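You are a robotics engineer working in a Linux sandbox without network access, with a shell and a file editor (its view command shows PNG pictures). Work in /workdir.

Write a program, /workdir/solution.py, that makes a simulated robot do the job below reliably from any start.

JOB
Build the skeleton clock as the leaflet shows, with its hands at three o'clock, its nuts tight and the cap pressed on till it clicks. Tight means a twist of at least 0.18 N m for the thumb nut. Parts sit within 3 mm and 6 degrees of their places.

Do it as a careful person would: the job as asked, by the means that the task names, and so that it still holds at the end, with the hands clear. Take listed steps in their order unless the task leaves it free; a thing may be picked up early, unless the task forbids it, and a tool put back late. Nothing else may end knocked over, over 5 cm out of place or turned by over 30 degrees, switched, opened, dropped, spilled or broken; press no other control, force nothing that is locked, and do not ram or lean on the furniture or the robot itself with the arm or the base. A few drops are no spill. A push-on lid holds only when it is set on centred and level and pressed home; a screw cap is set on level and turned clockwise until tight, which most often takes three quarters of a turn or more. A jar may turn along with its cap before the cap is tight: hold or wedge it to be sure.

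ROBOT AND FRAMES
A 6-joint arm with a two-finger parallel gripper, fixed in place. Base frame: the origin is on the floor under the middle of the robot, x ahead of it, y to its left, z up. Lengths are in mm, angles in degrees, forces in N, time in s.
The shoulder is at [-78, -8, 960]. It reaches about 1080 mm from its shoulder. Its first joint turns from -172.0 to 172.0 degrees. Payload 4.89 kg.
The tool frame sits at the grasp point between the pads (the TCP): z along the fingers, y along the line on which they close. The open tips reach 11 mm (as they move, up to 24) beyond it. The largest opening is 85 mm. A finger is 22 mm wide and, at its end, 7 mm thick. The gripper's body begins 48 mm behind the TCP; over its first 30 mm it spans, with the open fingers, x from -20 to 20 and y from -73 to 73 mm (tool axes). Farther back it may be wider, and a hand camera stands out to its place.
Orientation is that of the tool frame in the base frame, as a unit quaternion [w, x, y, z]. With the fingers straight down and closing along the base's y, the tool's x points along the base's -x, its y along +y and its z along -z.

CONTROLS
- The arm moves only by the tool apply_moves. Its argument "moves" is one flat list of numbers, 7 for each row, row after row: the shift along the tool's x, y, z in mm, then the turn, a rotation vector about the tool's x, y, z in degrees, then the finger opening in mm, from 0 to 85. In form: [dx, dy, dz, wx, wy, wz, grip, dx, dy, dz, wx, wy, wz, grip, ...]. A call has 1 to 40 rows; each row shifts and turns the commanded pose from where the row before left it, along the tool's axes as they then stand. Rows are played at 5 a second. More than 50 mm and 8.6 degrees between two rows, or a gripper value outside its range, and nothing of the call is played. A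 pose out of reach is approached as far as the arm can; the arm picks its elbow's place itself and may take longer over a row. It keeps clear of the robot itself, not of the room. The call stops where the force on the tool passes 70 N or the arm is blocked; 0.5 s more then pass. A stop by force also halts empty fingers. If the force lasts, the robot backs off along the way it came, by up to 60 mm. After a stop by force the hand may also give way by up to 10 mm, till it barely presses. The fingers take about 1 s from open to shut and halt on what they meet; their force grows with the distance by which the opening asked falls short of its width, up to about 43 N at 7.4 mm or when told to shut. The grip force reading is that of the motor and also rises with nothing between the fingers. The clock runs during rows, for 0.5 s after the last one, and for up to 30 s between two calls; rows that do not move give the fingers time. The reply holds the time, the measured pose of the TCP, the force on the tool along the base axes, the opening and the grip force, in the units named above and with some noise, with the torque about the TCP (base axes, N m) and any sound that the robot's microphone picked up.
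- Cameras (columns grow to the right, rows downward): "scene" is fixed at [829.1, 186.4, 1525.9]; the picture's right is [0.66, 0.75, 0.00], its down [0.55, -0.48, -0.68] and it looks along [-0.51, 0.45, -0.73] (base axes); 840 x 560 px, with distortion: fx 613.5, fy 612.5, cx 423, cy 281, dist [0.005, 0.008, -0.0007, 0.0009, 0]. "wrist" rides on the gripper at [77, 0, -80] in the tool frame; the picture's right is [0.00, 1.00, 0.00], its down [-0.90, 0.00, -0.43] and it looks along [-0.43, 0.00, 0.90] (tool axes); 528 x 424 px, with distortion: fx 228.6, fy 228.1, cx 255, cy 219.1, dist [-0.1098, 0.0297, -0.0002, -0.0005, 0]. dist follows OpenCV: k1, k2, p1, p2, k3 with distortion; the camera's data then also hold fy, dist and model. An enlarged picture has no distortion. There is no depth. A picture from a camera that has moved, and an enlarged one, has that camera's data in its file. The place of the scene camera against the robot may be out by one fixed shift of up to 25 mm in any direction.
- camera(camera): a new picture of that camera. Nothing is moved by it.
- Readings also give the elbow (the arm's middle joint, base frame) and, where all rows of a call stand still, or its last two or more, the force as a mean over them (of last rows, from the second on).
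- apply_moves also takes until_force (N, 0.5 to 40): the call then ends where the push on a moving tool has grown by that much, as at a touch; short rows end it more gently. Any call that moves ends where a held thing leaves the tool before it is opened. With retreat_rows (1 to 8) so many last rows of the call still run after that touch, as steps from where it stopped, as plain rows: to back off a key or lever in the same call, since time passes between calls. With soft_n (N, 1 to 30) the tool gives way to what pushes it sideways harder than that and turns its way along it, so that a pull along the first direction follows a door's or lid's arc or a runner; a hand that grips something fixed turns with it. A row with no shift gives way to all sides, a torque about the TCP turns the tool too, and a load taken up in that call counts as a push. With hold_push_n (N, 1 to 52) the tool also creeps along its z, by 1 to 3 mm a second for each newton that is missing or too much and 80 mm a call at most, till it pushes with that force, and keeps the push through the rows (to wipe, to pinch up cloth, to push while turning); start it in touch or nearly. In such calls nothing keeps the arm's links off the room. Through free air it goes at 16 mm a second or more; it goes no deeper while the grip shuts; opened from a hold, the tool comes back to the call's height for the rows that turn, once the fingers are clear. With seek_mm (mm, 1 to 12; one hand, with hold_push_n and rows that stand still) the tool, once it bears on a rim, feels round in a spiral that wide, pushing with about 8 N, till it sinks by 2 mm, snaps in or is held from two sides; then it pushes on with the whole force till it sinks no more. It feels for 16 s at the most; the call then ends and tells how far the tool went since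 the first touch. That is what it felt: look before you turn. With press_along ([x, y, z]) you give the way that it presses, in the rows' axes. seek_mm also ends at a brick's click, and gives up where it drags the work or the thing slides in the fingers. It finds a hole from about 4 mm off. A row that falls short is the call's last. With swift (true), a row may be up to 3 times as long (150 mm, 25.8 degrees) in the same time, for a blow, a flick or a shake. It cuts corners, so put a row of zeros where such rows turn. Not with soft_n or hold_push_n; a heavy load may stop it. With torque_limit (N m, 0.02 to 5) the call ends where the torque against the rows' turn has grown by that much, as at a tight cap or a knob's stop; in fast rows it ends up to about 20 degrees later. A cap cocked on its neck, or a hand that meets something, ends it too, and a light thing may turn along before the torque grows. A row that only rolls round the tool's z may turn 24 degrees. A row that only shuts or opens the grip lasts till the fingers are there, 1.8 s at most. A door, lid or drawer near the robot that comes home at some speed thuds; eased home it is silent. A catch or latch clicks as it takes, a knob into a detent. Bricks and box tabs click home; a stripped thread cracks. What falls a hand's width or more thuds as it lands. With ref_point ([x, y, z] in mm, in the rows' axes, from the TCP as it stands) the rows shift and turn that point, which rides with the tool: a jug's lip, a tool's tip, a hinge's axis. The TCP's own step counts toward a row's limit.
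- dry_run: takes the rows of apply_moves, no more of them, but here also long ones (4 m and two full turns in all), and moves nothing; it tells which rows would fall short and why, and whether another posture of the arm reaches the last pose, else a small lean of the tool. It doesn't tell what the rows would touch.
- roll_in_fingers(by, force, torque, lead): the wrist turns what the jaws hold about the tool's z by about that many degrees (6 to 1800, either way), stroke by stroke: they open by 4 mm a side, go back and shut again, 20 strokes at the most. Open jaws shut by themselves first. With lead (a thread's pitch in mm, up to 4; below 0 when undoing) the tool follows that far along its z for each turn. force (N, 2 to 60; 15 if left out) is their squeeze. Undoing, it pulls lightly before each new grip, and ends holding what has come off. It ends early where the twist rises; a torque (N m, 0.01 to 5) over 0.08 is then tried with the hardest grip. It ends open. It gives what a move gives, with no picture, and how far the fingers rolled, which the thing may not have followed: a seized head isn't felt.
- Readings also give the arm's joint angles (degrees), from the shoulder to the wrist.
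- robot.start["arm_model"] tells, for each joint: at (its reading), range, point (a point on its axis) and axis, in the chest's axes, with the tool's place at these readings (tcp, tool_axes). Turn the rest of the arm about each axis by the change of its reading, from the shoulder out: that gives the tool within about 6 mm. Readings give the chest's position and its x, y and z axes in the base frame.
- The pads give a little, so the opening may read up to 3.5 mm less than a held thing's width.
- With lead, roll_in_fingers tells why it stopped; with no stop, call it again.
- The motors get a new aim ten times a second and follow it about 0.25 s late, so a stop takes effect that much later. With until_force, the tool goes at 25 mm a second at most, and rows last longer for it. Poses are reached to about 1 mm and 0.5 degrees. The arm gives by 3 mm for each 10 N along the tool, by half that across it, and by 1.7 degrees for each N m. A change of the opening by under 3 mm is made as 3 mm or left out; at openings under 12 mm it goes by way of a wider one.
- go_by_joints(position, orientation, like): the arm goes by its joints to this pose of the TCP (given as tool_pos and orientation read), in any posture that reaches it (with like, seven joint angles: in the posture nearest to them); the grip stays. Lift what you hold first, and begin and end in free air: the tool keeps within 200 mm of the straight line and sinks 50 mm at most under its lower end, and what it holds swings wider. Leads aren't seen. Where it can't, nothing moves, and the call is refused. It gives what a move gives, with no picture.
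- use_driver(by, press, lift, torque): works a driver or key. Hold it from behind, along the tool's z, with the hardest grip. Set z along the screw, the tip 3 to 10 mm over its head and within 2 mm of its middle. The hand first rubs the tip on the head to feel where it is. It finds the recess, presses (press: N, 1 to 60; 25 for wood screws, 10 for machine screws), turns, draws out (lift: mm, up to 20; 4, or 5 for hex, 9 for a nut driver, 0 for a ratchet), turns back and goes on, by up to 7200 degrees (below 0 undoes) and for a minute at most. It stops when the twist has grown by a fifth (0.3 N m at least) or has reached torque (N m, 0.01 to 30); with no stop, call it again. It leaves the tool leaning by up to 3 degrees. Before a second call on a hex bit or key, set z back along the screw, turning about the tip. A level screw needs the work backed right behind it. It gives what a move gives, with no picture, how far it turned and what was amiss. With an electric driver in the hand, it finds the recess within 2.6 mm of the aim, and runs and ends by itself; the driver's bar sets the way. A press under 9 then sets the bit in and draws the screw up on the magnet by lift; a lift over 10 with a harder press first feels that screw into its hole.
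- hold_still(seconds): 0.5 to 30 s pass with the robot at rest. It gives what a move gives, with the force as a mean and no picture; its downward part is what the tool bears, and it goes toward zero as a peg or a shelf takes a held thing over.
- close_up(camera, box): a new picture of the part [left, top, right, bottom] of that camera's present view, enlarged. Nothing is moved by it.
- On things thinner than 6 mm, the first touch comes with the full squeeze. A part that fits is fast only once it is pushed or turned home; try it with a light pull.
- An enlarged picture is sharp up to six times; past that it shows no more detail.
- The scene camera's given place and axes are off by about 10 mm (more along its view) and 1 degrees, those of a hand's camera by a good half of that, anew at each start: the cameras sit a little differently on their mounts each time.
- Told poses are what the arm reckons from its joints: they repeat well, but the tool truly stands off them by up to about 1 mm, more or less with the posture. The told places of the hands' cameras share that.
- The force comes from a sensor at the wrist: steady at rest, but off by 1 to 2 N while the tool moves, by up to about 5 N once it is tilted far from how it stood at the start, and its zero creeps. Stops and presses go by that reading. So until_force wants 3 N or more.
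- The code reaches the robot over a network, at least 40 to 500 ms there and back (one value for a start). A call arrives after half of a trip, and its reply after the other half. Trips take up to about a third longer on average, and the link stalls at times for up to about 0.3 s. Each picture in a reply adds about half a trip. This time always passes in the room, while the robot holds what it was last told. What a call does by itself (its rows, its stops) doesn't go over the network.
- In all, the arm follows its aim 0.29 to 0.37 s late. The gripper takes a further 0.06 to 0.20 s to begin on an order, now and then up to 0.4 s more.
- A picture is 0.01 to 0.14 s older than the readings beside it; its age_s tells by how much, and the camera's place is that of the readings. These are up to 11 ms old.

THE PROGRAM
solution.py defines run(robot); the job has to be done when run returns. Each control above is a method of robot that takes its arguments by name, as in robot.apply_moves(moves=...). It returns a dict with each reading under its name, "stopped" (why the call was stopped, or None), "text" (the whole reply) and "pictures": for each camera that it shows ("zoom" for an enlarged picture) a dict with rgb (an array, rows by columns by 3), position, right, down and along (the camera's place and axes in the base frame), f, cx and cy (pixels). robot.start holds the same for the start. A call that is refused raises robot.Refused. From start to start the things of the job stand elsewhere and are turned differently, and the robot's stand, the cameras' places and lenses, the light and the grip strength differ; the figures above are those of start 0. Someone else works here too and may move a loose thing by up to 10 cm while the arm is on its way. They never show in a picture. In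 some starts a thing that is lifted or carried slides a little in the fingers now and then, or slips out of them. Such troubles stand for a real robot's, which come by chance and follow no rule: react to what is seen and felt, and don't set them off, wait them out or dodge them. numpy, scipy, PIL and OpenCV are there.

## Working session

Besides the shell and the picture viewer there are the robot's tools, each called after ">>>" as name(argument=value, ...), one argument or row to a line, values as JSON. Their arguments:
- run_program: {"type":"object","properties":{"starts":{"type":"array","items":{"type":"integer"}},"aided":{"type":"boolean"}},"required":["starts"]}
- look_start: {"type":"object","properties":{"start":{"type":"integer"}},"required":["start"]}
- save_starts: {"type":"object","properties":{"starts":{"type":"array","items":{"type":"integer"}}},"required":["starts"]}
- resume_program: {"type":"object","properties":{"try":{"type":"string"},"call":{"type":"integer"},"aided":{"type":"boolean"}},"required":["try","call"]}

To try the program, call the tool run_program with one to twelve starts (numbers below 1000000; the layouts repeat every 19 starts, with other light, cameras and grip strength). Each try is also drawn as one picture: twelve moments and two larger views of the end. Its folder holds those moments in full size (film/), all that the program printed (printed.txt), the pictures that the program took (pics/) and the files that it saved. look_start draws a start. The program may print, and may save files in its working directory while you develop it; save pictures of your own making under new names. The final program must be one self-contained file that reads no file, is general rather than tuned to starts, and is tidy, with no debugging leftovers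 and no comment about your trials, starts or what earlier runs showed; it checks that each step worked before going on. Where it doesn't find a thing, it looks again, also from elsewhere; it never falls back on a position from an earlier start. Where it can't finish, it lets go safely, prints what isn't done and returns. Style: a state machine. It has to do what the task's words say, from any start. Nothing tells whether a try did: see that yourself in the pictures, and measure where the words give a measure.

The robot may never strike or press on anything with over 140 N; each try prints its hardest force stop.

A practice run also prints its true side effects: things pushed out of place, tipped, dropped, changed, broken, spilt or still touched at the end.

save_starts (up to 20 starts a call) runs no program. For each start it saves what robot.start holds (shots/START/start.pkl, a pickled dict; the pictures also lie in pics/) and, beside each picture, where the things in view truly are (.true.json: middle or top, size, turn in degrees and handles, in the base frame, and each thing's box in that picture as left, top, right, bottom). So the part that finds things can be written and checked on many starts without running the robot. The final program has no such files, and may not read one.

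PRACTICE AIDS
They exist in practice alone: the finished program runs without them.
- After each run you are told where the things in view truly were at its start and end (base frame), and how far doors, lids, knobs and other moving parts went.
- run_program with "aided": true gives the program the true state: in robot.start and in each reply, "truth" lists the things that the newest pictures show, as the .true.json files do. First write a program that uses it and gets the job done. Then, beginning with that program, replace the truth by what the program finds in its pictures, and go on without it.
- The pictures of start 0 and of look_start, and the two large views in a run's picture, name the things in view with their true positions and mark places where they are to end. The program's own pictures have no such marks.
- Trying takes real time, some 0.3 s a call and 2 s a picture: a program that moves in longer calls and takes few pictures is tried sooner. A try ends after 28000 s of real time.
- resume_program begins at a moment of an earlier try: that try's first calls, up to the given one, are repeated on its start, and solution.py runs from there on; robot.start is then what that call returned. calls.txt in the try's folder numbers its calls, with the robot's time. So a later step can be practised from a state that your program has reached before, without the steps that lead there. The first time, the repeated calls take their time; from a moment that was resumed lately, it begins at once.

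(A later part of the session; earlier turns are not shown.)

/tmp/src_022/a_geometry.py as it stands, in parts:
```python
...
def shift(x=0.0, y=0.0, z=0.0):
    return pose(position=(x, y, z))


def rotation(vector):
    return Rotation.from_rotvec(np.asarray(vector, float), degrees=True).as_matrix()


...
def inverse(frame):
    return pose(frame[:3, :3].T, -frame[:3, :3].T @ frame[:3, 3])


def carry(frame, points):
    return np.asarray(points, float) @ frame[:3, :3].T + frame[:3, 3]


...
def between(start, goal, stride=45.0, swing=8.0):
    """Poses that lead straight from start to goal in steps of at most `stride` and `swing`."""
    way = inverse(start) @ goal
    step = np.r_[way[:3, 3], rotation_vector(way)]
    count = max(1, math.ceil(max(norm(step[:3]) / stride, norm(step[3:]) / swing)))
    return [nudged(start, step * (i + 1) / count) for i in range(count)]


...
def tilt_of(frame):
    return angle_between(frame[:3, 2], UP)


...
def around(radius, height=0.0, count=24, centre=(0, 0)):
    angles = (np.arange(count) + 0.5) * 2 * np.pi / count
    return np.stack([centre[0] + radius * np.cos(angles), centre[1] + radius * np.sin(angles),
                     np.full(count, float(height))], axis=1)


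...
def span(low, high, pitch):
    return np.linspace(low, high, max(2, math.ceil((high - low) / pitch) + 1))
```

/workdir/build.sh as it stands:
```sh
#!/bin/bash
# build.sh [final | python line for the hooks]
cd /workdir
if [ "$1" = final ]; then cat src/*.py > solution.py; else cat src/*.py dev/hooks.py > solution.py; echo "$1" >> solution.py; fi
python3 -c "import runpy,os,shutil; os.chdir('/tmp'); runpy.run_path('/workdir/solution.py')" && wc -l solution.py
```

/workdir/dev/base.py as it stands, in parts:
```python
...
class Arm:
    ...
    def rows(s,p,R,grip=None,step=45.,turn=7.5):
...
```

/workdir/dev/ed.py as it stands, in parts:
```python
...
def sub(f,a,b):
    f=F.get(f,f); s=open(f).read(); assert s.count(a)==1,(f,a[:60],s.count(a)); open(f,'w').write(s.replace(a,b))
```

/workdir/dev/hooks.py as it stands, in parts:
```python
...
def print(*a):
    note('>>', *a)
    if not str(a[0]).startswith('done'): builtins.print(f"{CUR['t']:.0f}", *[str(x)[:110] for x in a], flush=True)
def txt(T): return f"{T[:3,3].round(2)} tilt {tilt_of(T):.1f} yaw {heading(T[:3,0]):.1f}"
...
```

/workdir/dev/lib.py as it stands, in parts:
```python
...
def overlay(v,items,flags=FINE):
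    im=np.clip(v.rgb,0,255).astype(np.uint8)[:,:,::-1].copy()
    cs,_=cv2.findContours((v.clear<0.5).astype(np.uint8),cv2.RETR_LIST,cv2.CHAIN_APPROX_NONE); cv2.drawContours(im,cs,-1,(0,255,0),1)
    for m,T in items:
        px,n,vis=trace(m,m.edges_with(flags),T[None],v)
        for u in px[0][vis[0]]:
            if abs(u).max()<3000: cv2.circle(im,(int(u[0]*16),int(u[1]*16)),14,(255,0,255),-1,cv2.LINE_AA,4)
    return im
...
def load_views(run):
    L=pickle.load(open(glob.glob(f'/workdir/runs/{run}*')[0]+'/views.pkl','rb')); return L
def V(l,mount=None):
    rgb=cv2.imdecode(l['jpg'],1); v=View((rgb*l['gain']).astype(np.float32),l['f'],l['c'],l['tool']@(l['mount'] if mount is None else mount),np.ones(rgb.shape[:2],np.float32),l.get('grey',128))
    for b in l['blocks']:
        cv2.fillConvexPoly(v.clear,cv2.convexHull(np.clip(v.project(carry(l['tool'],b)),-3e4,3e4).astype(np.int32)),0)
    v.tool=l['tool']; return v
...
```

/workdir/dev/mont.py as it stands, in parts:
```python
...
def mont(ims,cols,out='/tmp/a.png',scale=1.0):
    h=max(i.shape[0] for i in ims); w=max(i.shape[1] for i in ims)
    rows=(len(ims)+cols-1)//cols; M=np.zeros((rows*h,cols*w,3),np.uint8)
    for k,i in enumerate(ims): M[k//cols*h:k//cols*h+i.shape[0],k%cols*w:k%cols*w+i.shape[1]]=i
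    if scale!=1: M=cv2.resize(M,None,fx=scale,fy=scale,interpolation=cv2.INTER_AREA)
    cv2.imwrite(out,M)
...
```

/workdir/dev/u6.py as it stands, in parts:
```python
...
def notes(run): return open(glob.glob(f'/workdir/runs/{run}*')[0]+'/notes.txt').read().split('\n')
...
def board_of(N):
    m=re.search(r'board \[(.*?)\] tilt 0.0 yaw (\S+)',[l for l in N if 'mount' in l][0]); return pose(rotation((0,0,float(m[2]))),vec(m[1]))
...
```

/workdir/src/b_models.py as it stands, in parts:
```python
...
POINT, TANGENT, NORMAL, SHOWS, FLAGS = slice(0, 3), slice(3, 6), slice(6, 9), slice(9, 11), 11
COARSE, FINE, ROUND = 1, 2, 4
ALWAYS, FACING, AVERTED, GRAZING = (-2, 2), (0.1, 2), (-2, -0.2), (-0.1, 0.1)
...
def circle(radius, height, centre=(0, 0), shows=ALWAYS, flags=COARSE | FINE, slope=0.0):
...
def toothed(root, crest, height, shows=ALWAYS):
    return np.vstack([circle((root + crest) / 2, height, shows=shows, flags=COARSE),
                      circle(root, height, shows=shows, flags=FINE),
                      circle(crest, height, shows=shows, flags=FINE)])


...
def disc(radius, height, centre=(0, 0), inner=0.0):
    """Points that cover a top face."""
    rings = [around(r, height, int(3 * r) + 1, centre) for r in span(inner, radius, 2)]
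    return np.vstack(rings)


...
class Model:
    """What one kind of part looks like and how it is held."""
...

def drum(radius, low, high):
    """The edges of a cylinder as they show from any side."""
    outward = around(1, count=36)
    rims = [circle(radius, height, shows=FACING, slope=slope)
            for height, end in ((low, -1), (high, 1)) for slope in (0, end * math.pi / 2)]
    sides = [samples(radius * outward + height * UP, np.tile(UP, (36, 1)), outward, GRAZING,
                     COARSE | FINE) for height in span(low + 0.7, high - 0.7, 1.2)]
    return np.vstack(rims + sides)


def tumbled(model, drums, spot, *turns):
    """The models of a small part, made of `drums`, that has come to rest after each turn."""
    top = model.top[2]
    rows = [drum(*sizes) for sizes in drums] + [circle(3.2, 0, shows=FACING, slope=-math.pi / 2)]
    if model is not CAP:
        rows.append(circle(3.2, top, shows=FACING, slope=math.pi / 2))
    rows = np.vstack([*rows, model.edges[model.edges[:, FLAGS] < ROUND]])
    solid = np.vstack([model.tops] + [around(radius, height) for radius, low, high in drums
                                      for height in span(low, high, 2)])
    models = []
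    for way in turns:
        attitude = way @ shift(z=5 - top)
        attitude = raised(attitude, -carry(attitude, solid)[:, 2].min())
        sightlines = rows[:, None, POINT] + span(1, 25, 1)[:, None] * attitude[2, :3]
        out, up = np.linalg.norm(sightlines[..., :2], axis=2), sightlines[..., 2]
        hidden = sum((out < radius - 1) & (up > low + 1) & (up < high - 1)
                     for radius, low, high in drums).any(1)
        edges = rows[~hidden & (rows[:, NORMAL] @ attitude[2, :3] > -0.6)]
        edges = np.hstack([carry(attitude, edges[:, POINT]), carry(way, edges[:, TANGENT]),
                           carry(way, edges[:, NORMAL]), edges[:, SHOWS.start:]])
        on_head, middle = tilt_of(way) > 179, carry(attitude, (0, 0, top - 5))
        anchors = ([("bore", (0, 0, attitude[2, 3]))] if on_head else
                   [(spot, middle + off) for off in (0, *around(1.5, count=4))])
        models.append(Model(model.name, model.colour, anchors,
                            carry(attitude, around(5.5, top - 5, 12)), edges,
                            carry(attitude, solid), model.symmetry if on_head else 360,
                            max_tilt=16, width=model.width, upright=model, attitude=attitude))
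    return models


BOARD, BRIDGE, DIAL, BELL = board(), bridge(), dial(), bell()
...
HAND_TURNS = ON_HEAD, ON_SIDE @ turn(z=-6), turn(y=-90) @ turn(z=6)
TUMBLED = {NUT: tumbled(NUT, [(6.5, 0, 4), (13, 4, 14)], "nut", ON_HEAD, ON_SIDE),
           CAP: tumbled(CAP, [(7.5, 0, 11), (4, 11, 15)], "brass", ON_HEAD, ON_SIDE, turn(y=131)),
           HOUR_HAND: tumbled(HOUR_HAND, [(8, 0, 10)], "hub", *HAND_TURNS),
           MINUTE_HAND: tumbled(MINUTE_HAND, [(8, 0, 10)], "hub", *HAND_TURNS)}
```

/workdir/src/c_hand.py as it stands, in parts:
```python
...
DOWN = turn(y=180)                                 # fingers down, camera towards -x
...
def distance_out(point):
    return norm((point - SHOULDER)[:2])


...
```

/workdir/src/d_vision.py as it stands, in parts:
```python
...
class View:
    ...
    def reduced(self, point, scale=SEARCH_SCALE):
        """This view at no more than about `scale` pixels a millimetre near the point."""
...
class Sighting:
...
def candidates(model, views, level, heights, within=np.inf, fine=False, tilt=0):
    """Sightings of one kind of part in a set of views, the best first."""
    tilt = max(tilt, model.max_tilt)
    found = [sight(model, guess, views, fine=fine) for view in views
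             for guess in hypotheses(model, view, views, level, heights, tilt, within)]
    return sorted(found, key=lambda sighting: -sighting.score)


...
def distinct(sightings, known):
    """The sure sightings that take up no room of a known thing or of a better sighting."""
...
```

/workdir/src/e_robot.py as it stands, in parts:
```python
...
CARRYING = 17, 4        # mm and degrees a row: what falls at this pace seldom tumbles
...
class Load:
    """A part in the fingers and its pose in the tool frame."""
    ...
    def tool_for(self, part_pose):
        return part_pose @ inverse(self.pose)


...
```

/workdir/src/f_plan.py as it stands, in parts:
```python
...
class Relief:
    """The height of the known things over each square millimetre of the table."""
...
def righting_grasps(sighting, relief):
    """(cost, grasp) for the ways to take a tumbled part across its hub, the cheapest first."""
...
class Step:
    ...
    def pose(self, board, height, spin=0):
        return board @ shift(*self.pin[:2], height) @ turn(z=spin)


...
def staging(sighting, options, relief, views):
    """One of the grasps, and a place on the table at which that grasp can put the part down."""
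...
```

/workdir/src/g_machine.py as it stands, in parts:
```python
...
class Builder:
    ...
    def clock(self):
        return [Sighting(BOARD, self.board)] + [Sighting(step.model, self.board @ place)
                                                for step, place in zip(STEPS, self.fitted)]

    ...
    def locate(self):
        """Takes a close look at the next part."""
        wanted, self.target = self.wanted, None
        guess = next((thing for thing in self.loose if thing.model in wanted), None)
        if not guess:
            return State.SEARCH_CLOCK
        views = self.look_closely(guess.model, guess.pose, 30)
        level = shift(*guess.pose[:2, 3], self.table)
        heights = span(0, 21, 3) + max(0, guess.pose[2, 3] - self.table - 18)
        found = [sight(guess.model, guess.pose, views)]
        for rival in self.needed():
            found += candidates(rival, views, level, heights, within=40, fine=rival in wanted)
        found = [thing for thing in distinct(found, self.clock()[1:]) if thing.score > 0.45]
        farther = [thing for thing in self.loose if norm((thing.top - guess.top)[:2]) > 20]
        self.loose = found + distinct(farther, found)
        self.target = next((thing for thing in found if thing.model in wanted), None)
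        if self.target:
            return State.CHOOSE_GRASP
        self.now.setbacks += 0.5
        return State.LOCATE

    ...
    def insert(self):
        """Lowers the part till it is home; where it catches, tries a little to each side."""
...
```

```bash
cd /workdir && cat dev/hooks.py dev/lib.py dev/v4.py dev/v1.py dev/ed.py; ls runs | tail -30; df -h . | tail -1; free -m
```

```text
# ======== dev hooks (never in the final file)
import resource, sys, pickle, time, traceback, builtins
np.set_printoptions(suppress=True, linewidth=200, precision=2)
LOG = []; NOTES = open('notes.txt', 'w'); CUR = {'state': '', 't': 0, 'truth': None}
def note(*a):
    builtins.print(f"{CUR['t']:7.1f} {CUR['state'][:8]:8}", *a, file=NOTES, flush=True)
def print(*a):
    note('>>', *a)
    if not str(a[0]).startswith('done'): builtins.print(f"{CUR['t']:.0f}", *[str(x)[:110] for x in a], flush=True)
def txt(T): return f"{T[:3,3].round(2)} tilt {tilt_of(T):.1f} yaw {heading(T[:3,0]):.1f}"
def nm(m): return m.name + (' [%.0f]' % tilt_of(m.attitude) if m.upright else '')
KNOWN = {'stopped','text','time_s','tool_pos','orientation','contact_force','ft_torque','grip_width','gripper_force','joint angles','elbow',"joints allow a turn about the tool's z of",'chest position','chest axes','truth','pictures','arm_model','mean force'}
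_read = Arm.read
def read(self, reply):
    _read(self, reply); CUR['t'] = reply['time_s']; CUR['text'] = reply['text']
    extra = {k: v for k, v in reply.items() if k not in KNOWN and not k.startswith('stopped in')}
    if reply['stopped'] or extra or CUR['state'] in VERBOSE:
        b = CUR.get('b'); part = ''
        if self.load and b and b.board is not None and len(b.fitted) < len(STEPS):
            part = 'part ' + txt(inverse(b.step.pose(b.board, 0)) @ self.part)
        note('   z %.1f' % (self.tool[2,3] - (b.table if b else 740)), 'F', self.force, 'Tz', self.torque[2], 'w', self.opening, part, str(reply['stopped'] or '')[:70], extra or '')
Arm.read = read
VERBOSE = {'insert', 'start_thread', 'run_down', 'tighten', 'press', 'grasp'}
_view = Eye.view_of
def view_of(self, shot):
    v = _view(self, shot)
    if not hasattr(shot, 'n'):
        shot.n = len(LOG); LOG.append(dict(state=CUR['state'], t=CUR['t'], step=len(CUR['b'].fitted), jpg=cv2.imencode('.png', shot.picture['rgb'])[1], f=v.focal, c=v.centre, tool=shot.tool, blocks=shot.blocks, mount=self.mount, gain=self.gain, grey=self.grey))
    v.n = shot.n; LOG[shot.n].update(mount=self.mount, gain=self.gain, grey=self.grey)
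    return v
Eye.view_of = view_of
def wrap_state(name):
    f = getattr(Builder, name)
    def g(self):
        CUR['state'] = name; CUR['b'] = self; t0 = time.time(); note('--', self.step.name if len(self.fitted) < len(STEPS) else '', 'pic', len(LOG))
        out = f(self)
        if name == 'calibrate': note('mount', self.eye.mount[:3,3], rotation_vector(inverse(CAMERA) @ self.eye.mount), 'board', txt(self.board), 'gain', self.eye.gain)
        if name in ('survey', 'search_clock'):
            for s in self.loose: note('  ', nm(s.model), txt(s.pose), '%.2f' % s.score)
        if name == 'choose_grasp' and self.target: note('  ', nm(self.target.model), txt(self.target.pose), '%.2f' % self.target.score, 'lean %.0f' % tilt_of(self.hold @ DOWN), 'posture', np.round(posture(self.target.pose @ self.hold)), 'spot', None if self.spot is None else txt(self.spot))
        if name == 'grasp': note('  target', txt(self.target.pose))
        return out
    setattr(Builder, name, g)
for _s in State:
    if _s is not State.DONE: wrap_state(_s.name.lower())
_op = Builder.on_pin
def on_pin(self):
    f = _op(self); note('  on pin', f and txt(inverse(self.step.pose(self.board, 0)) @ f.pose) + ' %.2f' % f.score); return f
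Builder.on_pin = on_pin
_tr = Arm.travel
def travel(self, poses, grip=None):
    try: _tr(self, poses, grip)
    except Trouble: note('  travel fail: wanted', txt(poses[-1]), 'is', txt(self.tool), 'posture', [tuple(np.round(posture(p))) for p in poses][::3], CUR['text'][-300:].replace('\n', ' ')); raise
Arm.travel = travel
_fb = fit_board
def fit_board(guess, seen, calibrate=False):
    out = _fb(guess, seen, calibrate); d = inverse(guess) @ out[0]
    note('  board n', len(seen), 'moved', d[:3,3], '%.2f' % heading(d[:3,0]), 'miss %.2f max %.2f' % (np.median(out[2]) if seen else 0, max(out[2], default=0))); return out
_fh = fit_in_hand
def fit_in_hand(load, tool, view):
    out = _fh(load, tool, view); LOG[view.n].update(model=load.model.name, before=load.pose, after=out and out.pose)
    note('  in hand pic', view.n, out and ('d %s rot %s score %.2f' % ((out.pose - load.pose)[:3,3], rotation_vector(out.pose @ inverse(load.pose)), rate(load.model, tool @ out.pose, [view])))); return out
def run(robot):
    t0 = time.time()
    try:
        if ONLY: STEPS[:] = [STEPS[i] for i in ONLY]
        b = Builder(robot); b.run()
        builtins.print('end %.0f s, real %.0f s, cpu %.0f, %d MB, steps %d' % (CUR['t'], time.time() - t0, time.process_time(), resource.getrusage(0).ru_maxrss / 1024, len(b.fitted)), flush=True)
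    except Exception:
        builtins.print(traceback.format_exc()[-900:], flush=True)
    pickle.dump(LOG, open('views.pkl', 'wb'))
ONLY = None; DROP = None; DROPPED = set()
_tr2 = Arm.travel
def travel(self, poses, grip=None):
    b = CUR.get('b')
    if DROP and CUR['state'] == 'align' and self.load and len(b.fitted) not in DROPPED:
        DROPPED.add(len(b.fitted)); rng = np.random.default_rng(int(abs(b.board[0, 3]) * 100) + len(b.fitted))
        if rng.random() < DROP:
            starts = [self.aim, *poses[:-1]]
            steps = [step for a, c in zip(starts, poses) for step in between(a, c)]
            k = int(rng.integers(max(1, len(steps) // 3), len(steps) + 1)); m = self.load.model
            rows, aim = [], self.aim; steps = (steps + [steps[-1]] * 4)[:k + 4]
            if len(steps) > 40: self.play(steps[:-40]); k -= len(steps) - 40; steps = steps[-40:]; aim = self.aim
            for i, t in enumerate(steps):
                way = inverse(aim) @ t; row = np.r_[way[:3, 3].round(1), rotation_vector(way).round(2)]
                rows += [*map(float, row), float(SHUT if i < k - 1 else m.width + 8)]; aim = nudged(aim, row)
            at = inverse(b.board) @ steps[k] @ self.load.pose; self.load = None
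            self.read(self.robot.apply_moves(moves=rows)); self.aim = self.tool; self.grip = m.width + 8
            where = carry(b.board, at[:3, 3] * [1, 1, 0]) + 30 * UP; CUR['state'] = 'dropped'
            b.look_from(viewpoint(where, 260, 0)); b.eye.look(where + around(110)); LOG[-1]['drop'] = (m.name, at[:3, 3])
            CUR['state'] = 'align'
            raise Dropped(f'test drop of the {m.name} at {at[:3, 3].round()}')
    _tr2(self, poses, grip)
Arm.travel = travel
import sys,glob,pickle,json,time
sys.path.insert(0,'/workdir/dev')
from mont import mont
exec(compile(''.join(open(f).read() for f in sorted(glob.glob('/workdir/src/*.py'))),'all','exec'))
np.set_printoptions(suppress=True,linewidth=200,precision=2)
def mkview(p,opening=85,err=np.eye(4),gain=1,off=0):
    cam=pose(np.stack([p['right'],p['down'],p['along']],1),np.array(p['position'])-off); c=np.array([p['cx'],p['cy']])
    v=View((p['rgb']*gain).astype(np.float32),p['f'],c,cam@err,np.ones(p['rgb'].shape[:2],np.float32))
    v.tool=cam@inverse(CAMERA)
    for b in finger_blocks(opening):
        cv2.fillConvexPoly(v.clear,cv2.convexHull(v.project(carry(v.tool,b)).astype(np.int32)),0)
    return v
def overlay(v,items,flags=FINE):
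    im=np.clip(v.rgb,0,255).astype(np.uint8)[:,:,::-1].copy()
    cs,_=cv2.findContours((v.clear<0.5).astype(np.uint8),cv2.RETR_LIST,cv2.CHAIN_APPROX_NONE); cv2.drawContours(im,cs,-1,(0,255,0),1)
    for m,T in items:
        px,n,vis=trace(m,m.edges_with(flags),T[None],v)
        for u in px[0][vis[0]]:
            if abs(u).max()<3000: cv2.circle(im,(int(u[0]*16),int(u[1]*16)),14,(255,0,255),-1,cv2.LINE_AA,4)
    return im
def txt(T): return f"{T[:3,3].round(2)} tilt {tilt_of(T):.1f} yaw {heading(T[:3,0]):.1f}"
def load_views(run):
    L=pickle.load(open(glob.glob(f'/workdir/runs/{run}*')[0]+'/views.pkl','rb')); return L
def V(l,mount=None):
    rgb=cv2.imdecode(l['jpg'],1); v=View((rgb*l['gain']).astype(np.float32),l['f'],l['c'],l['tool']@(l['mount'] if mount is None else mount),np.ones(rgb.shape[:2],np.float32),l.get('grey',128))
    for b in l['blocks']:
        cv2.fillConvexPoly(v.clear,cv2.convexHull(np.clip(v.project(carry(l['tool'],b)),-3e4,3e4).astype(np.int32)),0)
    v.tool=l['tool']; return v
def label(im,t): cv2.putText(im,str(t),(5,22),0,0.7,(0,0,255),2); return im
from u6 import *
def nm(m): return m.name + (' [%.0f]' % tilt_of(m.attitude) if m.upright else '')
ims=[]
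for run,pics,model,at in (('022_start43',(105,106),NUT,(765,-68)),('022_start54',(184,185),MINUTE_HAND,(477,300)),('022_start54',(206,207),MINUTE_HAND,(477,300)),('022_start43',(94,95),NUT,(781,-37))):
    L=load_views(run); vs=[V(L[i]) for i in pics]; f=[]
    for m in [model,*TUMBLED[model]]:
        t=time.time(); c=candidates(m,vs,shift(*at,740.3),span(0,21,3),within=40,fine=True); f+=c
        print(nm(m),len(m.edges),[f'{s.score:.2f}' for s in c[:3]],txt(c[0].pose) if c else '','%.1fs'%(time.time()-t))
    s=max(f,key=lambda s:s.score)
    ims+=[overlay(v,[(s.model,s.pose)]) for v in vs]
mont(ims,4,scale=0.75)
L=load_views('022_start53'); B=board_of(notes('022_start53'))
for i in (59,62,65): print(rate(BOARD,B,[V(L[i])]),[round(rate(BOARD,B@shift(*d),[V(L[i])]),2) for d in ((5,0,0),(0,5,0),(20,20,0),(-30,10,0))])
from lib import *
ims=[]
for a in sys.argv[1:]:
    run,pics=a.split(':')
    L=load_views(run.replace('/','_start'))
    for i in map(int,pics.split(',')): ims.append(label(overlay(V(L[i]),[]),f'{run[-2:]}:{i}'))
mont(ims,4 if len(ims)>6 else 3,scale=0.7 if len(ims)>6 else 0.9)
import os; os.chdir('/workdir')
F={k[0]:'src/'+k for k in os.listdir('src')}; F['h']='dev/hooks.py'
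def sub(f,a,b):
    f=F.get(f,f); s=open(f).read(); assert s.count(a)==1,(f,a[:60],s.count(a)); open(f,'w').write(s.replace(a,b))
016_start26
017_start26
018_start26
019_start26
020_start1
020_start7
021_start26
021_start38
021_start40
021_start41
021_start42
021_start43
021_start44
021_start46
021_start48
021_start51
021_start55
021_start56
022_start41
022_start43
022_start44
022_start45
022_start47
022_start49
022_start50
022_start51
022_start52
022_start53
022_start54
022_start55
/dev/vda        252G  4.6G   77G   6% /
               total        used        free      shared  buff/cache   available
Mem:            3984         363        3404          13         446        3621
Swap:              0           0           0
```

```bash
cd /workdir/dev && python3 v1.py 022/43:105,106,109,94,95,110
```

```text
(no output)
```

View /tmp/a.png

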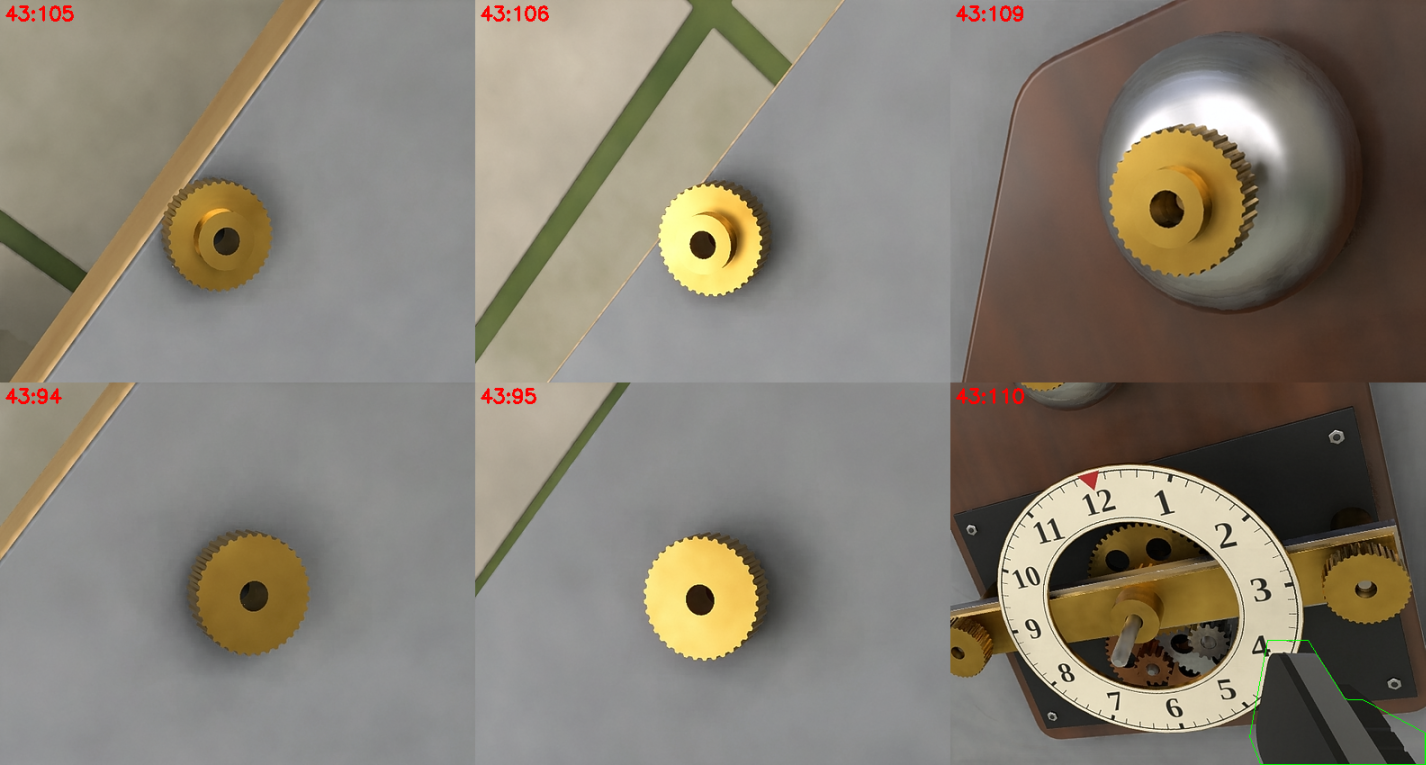

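```bash
cd /workdir/dev && cat > w1.py <<'E'
from u6 import *
L=load_views('022_start43'); vs=[V(L[i]) for i in (105,106)]
res=[]
for rc in (6,6.5,7):
  for h in (3,4,4.5,5,6):
    m=Model("n","brass",[("bore",(0,0,14))],around(9,10,12),np.vstack([circle(3.25,14),circle(rc,14),circle(rc,14-h,shows=FACING),toothed(12.6,13.25,14-h),toothed(12.6,13.25,0,FACING)]),disc(13,10),symmetry=0,max_tilt=16)
    c=candidates(m,vs,shift(765,-68,740.3),span(0,21,3),within=40,fine=True)
    print(rc,h,'%.2f'%c[0].score,txt(c[0].pose)); res.append(c[0])
s=max(res,key=lambda s:s.score)
ims=[cv2.resize(overlay(v,[(s.model,s.pose)])[130:380,130:380],None,fx=2.5,fy=2.5) for v in vs]
mont(ims,2)
E
python3 w1.py
```

```text
6 3 0.62 [765.25 -68.1  739.34] tilt 1.2 yaw 0.1
6 4 0.62 [765.1  -68.02 739.79] tilt 2.0 yaw 0.1
6 4.5 0.62 [765.25 -68.16 739.82] tilt 1.3 yaw 0.1
6 5 0.62 [765.48 -68.05 739.73] tilt 0.2 yaw -0.0
6 6 0.60 [766.01 -67.91 739.92] tilt 2.0 yaw 0.0
6.5 3 0.62 [765.35 -68.27 739.49] tilt 1.3 yaw 0.0
6.5 4 0.61 [765.41 -68.19 738.96] tilt 0.5 yaw -0.0
6.5 4.5 0.61 [765.45 -68.19 739.05] tilt 0.2 yaw -0.0
6.5 5 0.62 [765.54 -68.2  739.32] tilt 0.4 yaw -0.0
6.5 6 0.61 [766.08 -67.76 739.56] tilt 2.6 yaw 0.1
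7 3 0.59 [765.16 -68.17 739.49] tilt 1.7 yaw -0.0
7 4 0.61 [765.13 -68.17 739.62] tilt 1.8 yaw -0.0
7 4.5 0.62 [765.3  -68.14 739.63] tilt 1.1 yaw -0.0
7 5 0.62 [765.48 -68.1  739.69] tilt 0.5 yaw -0.0
7 6 0.63 [765.98 -67.94 739.89] tilt 1.7 yaw -0.0
```

View /tmp/a.png

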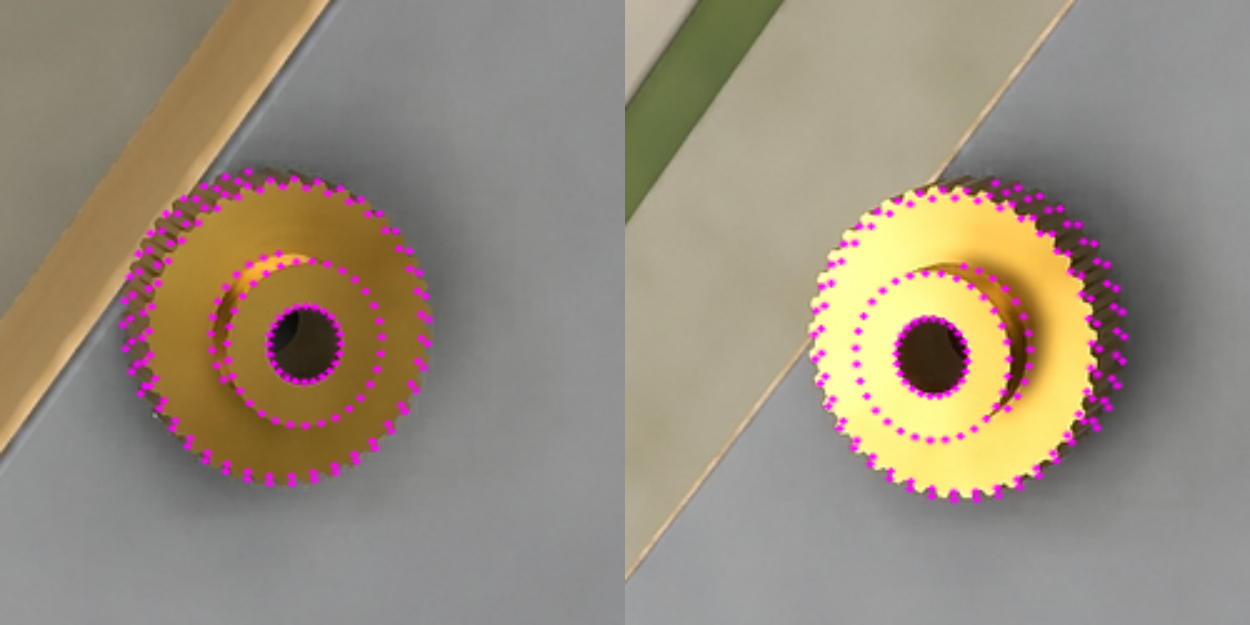

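```bash
cd /workdir/dev && cat > /tmp/e.py <<'E'
import sys; sys.path.insert(0,'/workdir/dev')
from ed import *
sub('b','''def drum(radius, low, high):
    """The edges of a cylinder as they show from any side."""
    outward = around(1, count=36)
    rims = [circle(radius, height, shows=FACING, slope=slope)
            for height, end in ((low, -1), (high, 1)) for slope in (0, end * math.pi / 2)]
''','''def drum(radius, low, high, ends=(-1, 1)):
    """The edges of a cylinder as they show from any side; `ends` are the faces that stand out."""
    outward = around(1, count=36)
    rims = [circle(radius, height, shows=FACING) for height in (low, high)]
    rims += [circle(radius, high if end > 0 else low, shows=FACING, slope=end * math.pi / 2)
             for end in ends]
''')
sub('b','''    solid = np.vstack([model.tops] + [around(radius, height) for radius, low, high in drums
''','''    solid = np.vstack([model.tops] + [around(radius, height) for radius, low, high, *_ in drums
''')
sub('b','''                     for radius, low, high in drums).any(1)
        edges = rows[~hidden & (rows[:, NORMAL] @ attitude[2, :3] > -0.6)]
''','''                     for radius, low, high, *_ in drums).any(1)
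        edges = rows[~hidden & (rows[:, NORMAL] @ attitude[2, :3] > -0.6)
                     & (abs(rows[:, TANGENT] @ attitude[2, :3]) < 0.9)]
''')
sub('b','[(6.5, 0, 4), (13, 4, 14)]','[(7, 0, 5, ()), (13, 5, 14)]')
sub('b','[(7.5, 0, 11), (4, 11, 15)]','[(7.5, 0, 11), (4, 11, 15, ())]')
sub('g','''        found = [thing for thing in distinct(found, self.clock()[1:]) if thing.score > 0.45]
''','''        found = [thing for thing in found if thing.pose[2, 3] > self.table - 3]
        found = [thing for thing in distinct(found, self.clock()[1:]) if thing.score > 0.45]
''')
E
python3 /tmp/e.py && python3 v4.py; grep -h "choose_g  *[a-z]" ../runs/02[12]_*/notes.txt | awk '{for(i=1;i<=NF;i++) if ($i=="tilt") {z=$(i-1); if (z=="]") z=$(i-2); gsub("]","",z); print z, $3,$4; break}}' | sort -n | head -12
```

```text
thumb nut 254 ['0.63', '0.63', '0.00'] [765.42 -68.79 735.41] tilt 4.1 yaw 0.1 0.1s
thumb nut [180] 200 ['0.74', '0.74', '0.30'] [765.63 -68.12 739.77] tilt 0.5 yaw -0.0 0.0s
thumb nut [90] 430 ['0.26', '0.26', '0.21'] [765.13 -73.02 742.63] tilt 20.0 yaw -106.4 0.1s
minute hand 124 ['0.39', '0.30', '0.19'] [476.46 306.56 738.59] tilt 4.8 yaw -116.8 0.2s
minute hand [180] 156 ['0.39', '0.32', '0.31'] [472.62 311.51 742.19] tilt 17.7 yaw -122.5 0.1s
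minute hand [90] 335 ['0.66', '0.63', '0.63'] [473.63 305.1  739.64] tilt 11.3 yaw -121.3 0.1s
minute hand [90] 335 ['0.52', '0.50', '0.50'] [475.2  304.18 739.44] tilt 1.8 yaw -121.0 0.1s
minute hand 124 ['0.35', '0.33', '0.32'] [476.91 306.29 739.65] tilt 12.3 yaw -122.2 0.1s
minute hand [180] 156 ['0.37', '0.34', '0.32'] [478.71 305.55 740.28] tilt 16.6 yaw -117.9 0.1s
minute hand [90] 335 ['0.68', '0.67', '0.64'] [473.96 304.95 739.81] tilt 10.9 yaw -121.5 0.1s
minute hand [90] 335 ['0.50', '0.50', '0.50'] [475.96 303.76 739.68] tilt 5.8 yaw -121.2 0.1s
thumb nut 254 ['0.86', '0.86'] [781.25 -37.11 739.82] tilt 1.7 yaw -0.0 0.1s
thumb nut [180] 200 ['0.53', '0.53', '0.07'] [780.97 -36.83 744.3 ] tilt 1.8 yaw -0.1 0.0s
thumb nut [90] 430 ['0.25', '0.22', '0.21'] [778.79 -41.2  742.55] tilt 16.7 yaw -109.5 0.1s
0.30497244950179214 [0.24, 0.09, 0.01, 0.06]
0.33567931625869246 [0.26, 0.09, 0.01, 0.08]
0.3593738262469952 [0.3, 0.1, 0.0, 0.1]
739.41 bell [495.56
739.41 cap [445.21
739.41 cap [669.69
739.41 copper gear
739.41 hour hand
739.41 minute hand
739.41 steel gear
739.41 steel gear
739.41 thumb nut
739.41 thumb nut
739.56 thumb nut
739.6 thumb nut
```

View /tmp/a.png

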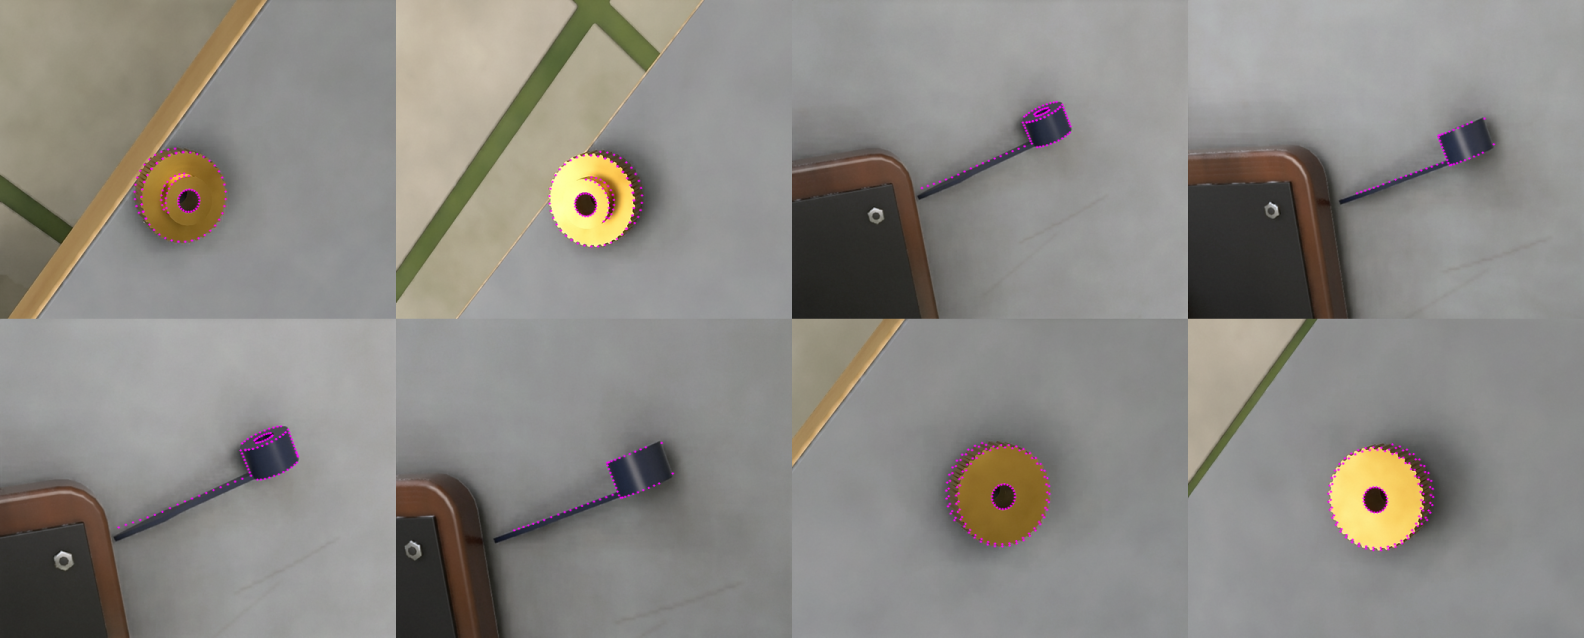

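```bash
cd /workdir/dev && cat > /tmp/e.py <<'E'
import sys; sys.path.insert(0,'/workdir/dev')
from ed import *
sub('b','''    rows = np.vstack([*rows, model.edges[model.edges[:, FLAGS] < ROUND]])
''','''    pointer = model.edges[model.edges[:, FLAGS] < ROUND]
    rows = np.vstack(rows)
''')
sub('b','''        edges = rows[~hidden & (rows[:, NORMAL] @ attitude[2, :3] > -0.6)
                     & (abs(rows[:, TANGENT] @ attitude[2, :3]) < 0.9)]
''','''        averted = rows[:, NORMAL] @ attitude[2, :3] < -0.6
        edges = np.vstack([rows[~hidden & ~averted], pointer])
        edges = edges[abs(edges[:, TANGENT] @ attitude[2, :3]) < 0.95]
''')
E
python3 /tmp/e.py && python3 v4.py | head -14; cat u6.py | head -20; cat > w2.py <<'E'
from u6 import *
def nm(m): return m.name + (' [%.0f]' % tilt_of(m.attitude) if m.upright else '')
run='022_start54'; L=load_views(run); B=board_of(notes(run)); print(txt(B))
idx=[i for i,l in enumerate(L) if l['state']=='find_board'][:13]
ov=[V(L[i]).reduced(B[:3,3],0.7) for i in idx]
for v in ov: v.grey=L[idx[0]]['grey']
relief=Relief(B[2,3],Sighting(BOARD,B).tops)
rng=np.random.default_rng(0)
for base,ms in TUMBLED.items():
  for m in ms:
    out=[]
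    for k in range(4):
        at=carry(B,around(190,0,12)[rng.integers(12)]); yaw=rng.uniform(0,360)
        if not 480<distance_out(at)<850: continue
        s=Sighting(m,pose(rotation((0,0,yaw)),at)); t=time.time()
        o=righting_grasps(s,relief)
        if not o: out.append(f'none(d={distance_out(at):.0f})'); continue
        try: g,spot=staging(s,o,relief,ov)
        except Trouble as e: out.append('nospot'); continue
        load=Load(m,inverse(g)); tool=s.pose@g; put=load.tool_for(spot)
        out.append(f'n{len(o)} c{o[0][0]:.0f} lean {tilt_of(tool@DOWN):.0f}->{tilt_of(put@DOWN):.0f} left {tilt_of(spot@m.attitude):.0f} {time.time()-t:.0f}s')
    print(nm(m),out)
E
python3 w2.py
```

```text
thumb nut 254 ['0.63', '0.63', '0.00'] [765.42 -68.79 735.41] tilt 4.1 yaw 0.1 0.1s
thumb nut [180] 200 ['0.74', '0.74', '0.30'] [765.63 -68.12 739.77] tilt 0.5 yaw -0.0 0.0s
thumb nut [90] 458 ['0.17', '0.16', '0.15'] [759.79 -73.24 756.87] tilt 0.2 yaw -115.4 0.1s
minute hand 124 ['0.39', '0.30', '0.19'] [476.46 306.56 738.59] tilt 4.8 yaw -116.8 0.2s
minute hand [180] 156 ['0.39', '0.32', '0.31'] [472.62 311.51 742.19] tilt 17.7 yaw -122.5 0.1s
minute hand [90] 369 ['0.66', '0.66', '0.64'] [474.6  304.5  739.49] tilt 3.3 yaw -121.6 0.1s
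minute hand [90] 369 ['0.49', '0.48', '0.46'] [473.62 305.23 739.82] tilt 10.7 yaw -117.8 0.1s
minute hand 124 ['0.35', '0.33', '0.32'] [476.91 306.29 739.65] tilt 12.3 yaw -122.2 0.1s
minute hand [180] 156 ['0.37', '0.34', '0.32'] [478.71 305.55 740.28] tilt 16.6 yaw -117.9 0.1s
minute hand [90] 369 ['0.67', '0.67', '0.67'] [474.94 304.3  739.71] tilt 2.5 yaw -121.8 0.1s
minute hand [90] 369 ['0.46', '0.44', '0.44'] [475.08 304.38 739.8 ] tilt 1.7 yaw -119.2 0.1s
thumb nut 254 ['0.86', '0.86'] [781.25 -37.11 739.82] tilt 1.7 yaw -0.0 0.1s
thumb nut [180] 200 ['0.53', '0.53', '0.07'] [780.97 -36.83 744.3 ] tilt 1.8 yaw -0.1 0.0s
thumb nut [90] 458 ['0.27', '0.25', '0.24'] [777.53 -39.04 743.11] tilt 16.1 yaw -109.1 0.1s
from lib import *
import re
def notes(run): return open(glob.glob(f'/workdir/runs/{run}*')[0]+'/notes.txt').read().split('\n')
def vec(s): return [float(x) for x in s.split()]
def board_of(N):
    m=re.search(r'board \[(.*?)\] tilt 0.0 yaw (\S+)',[l for l in N if 'mount' in l][0]); return pose(rotation((0,0,float(m[2]))),vec(m[1]))
M={m.name:m for m in {s.model for s in STEPS}}
if __name__=='__main__':
  for run in sys.argv[1:]:
    L=load_views(run); N=notes(run); B=board_of(N); print(run,txt(B),[l[:70] for l in N if 'mount' in l]); out=[]
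    for i,l in enumerate(N):
        m=re.search(r'locate   +(\D+) \[(.*?)\] tilt 0.0 yaw (\S+)',l)
        if m:
            pic=int([x for x in N[i:] if 'grasp    --' in x][0].split()[-1]); vs=[V(L[pic-2]),V(L[pic-1])]
            s=sight(M[m[1]],pose(rotation((0,0,float(m[3]))),vec(m[2])),vs); out.append(f'{m[1][:5]} {s.pose[2,3]:.1f}')
    print(out); out=[]
    ver={}
    for i,l in enumerate(L):
        if l['state']=='verify': ver.setdefault(l['step'],[]).append(i)
    for k,prev in ((3,2),(4,3),(9,4),(10,9),(11,10),(8,7),(5,4),(1,0)):
[649.28 252.15 740.12] tilt 0.0 yaw -48.4
thumb nut [180] ['n1736 c16 lean 32->48 left 100 6s', 'n1612 c16 lean 32->48 left 100 6s', 'n1672 c16 lean 32->48 left 100 6s']
thumb nut [90] ['n226 c10 lean 24->48 left 18 2s', 'n223 c11 lean 32->36 left 22 2s', 'n99 c16 lean 32->36 left 22 1s']
cap [180] ['n2168 c15 lean 32->48 left 100 8s', 'n2201 c15 lean 32->48 left 100 8s', 'n2194 c15 lean 32->48 left 100 8s', 'n1857 c16 lean 32->48 left 100 7s']
cap [90] ['n135 c16 lean 0->48 left 42 1s', 'n108 c16 lean 16->36 left 38 1s', 'n176 c10 lean 24->48 left 18 2s', 'n157 c10 lean 24->48 left 18 1s']
cap [131] ['n195 c6 lean 0->44 left 87 2s', 'n194 c6 lean 0->44 left 87 2s', 'n195 c6 lean 0->44 left 87 2s']
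hour hand [180] ['n731 c18 lean 40->28 left 112 4s', 'n742 c19 lean 32->28 left 120 4s']
hour hand [90] ['n12 c18 lean 16->48 left 26 2s', 'n12 c19 lean 16->36 left 38 1s', 'n6 c16 lean 16->48 left 26 1s', 'n12 c17 lean 16->48 left 26 2s']
hour hand [90] ['n12 c20 lean 8->48 left 34 1s', 'n12 c20 lean 16->36 left 38 1s']
minute hand [180] ['n738 c21 lean 32->28 left 120 4s', 'n552 c22 lean 8->36 left 136 3s', 'n552 c22 lean 8->36 left 136 3s', 'n790 c19 lean 40->28 left 112 4s']
minute hand [90] ['n21 c16 lean 16->48 left 26 1s', 'n21 c17 lean 16->48 left 26 1s', 'n20 c20 lean 16->36 left 38 1s']
minute hand [90] ['n20 c16 lean 16->48 left 26 1s', 'n9 c16 lean 16->48 left 26 1s', 'n21 c20 lean 16->36 left 38 1s']
```

```bash
cd /workdir/dev && cat > /tmp/e.py <<'E'
import sys; sys.path.insert(0,'/workdir/dev')
from ed import *
sub('h',"for step in between(a, c)]","for step in between(a, c, *PACE)]")
sub('h',"ONLY = None; DROP = None;","ONLY = None; DROP = None; PACE = CARRYING; FROM = 0;")
sub('h',"if rng.random() < DROP:","if rng.random() < DROP and len(b.fitted) >= FROM:")
sub('h',"k = int(rng.integers(max(1, len(steps) // 3), len(steps) + 1))","k = int(rng.integers(max(1, len(steps) // 5), len(steps) + 1))")
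E
python3 /tmp/e.py && cd .. && ./build.sh "DROP=0.7"
```

```text
2084 solution.py
```

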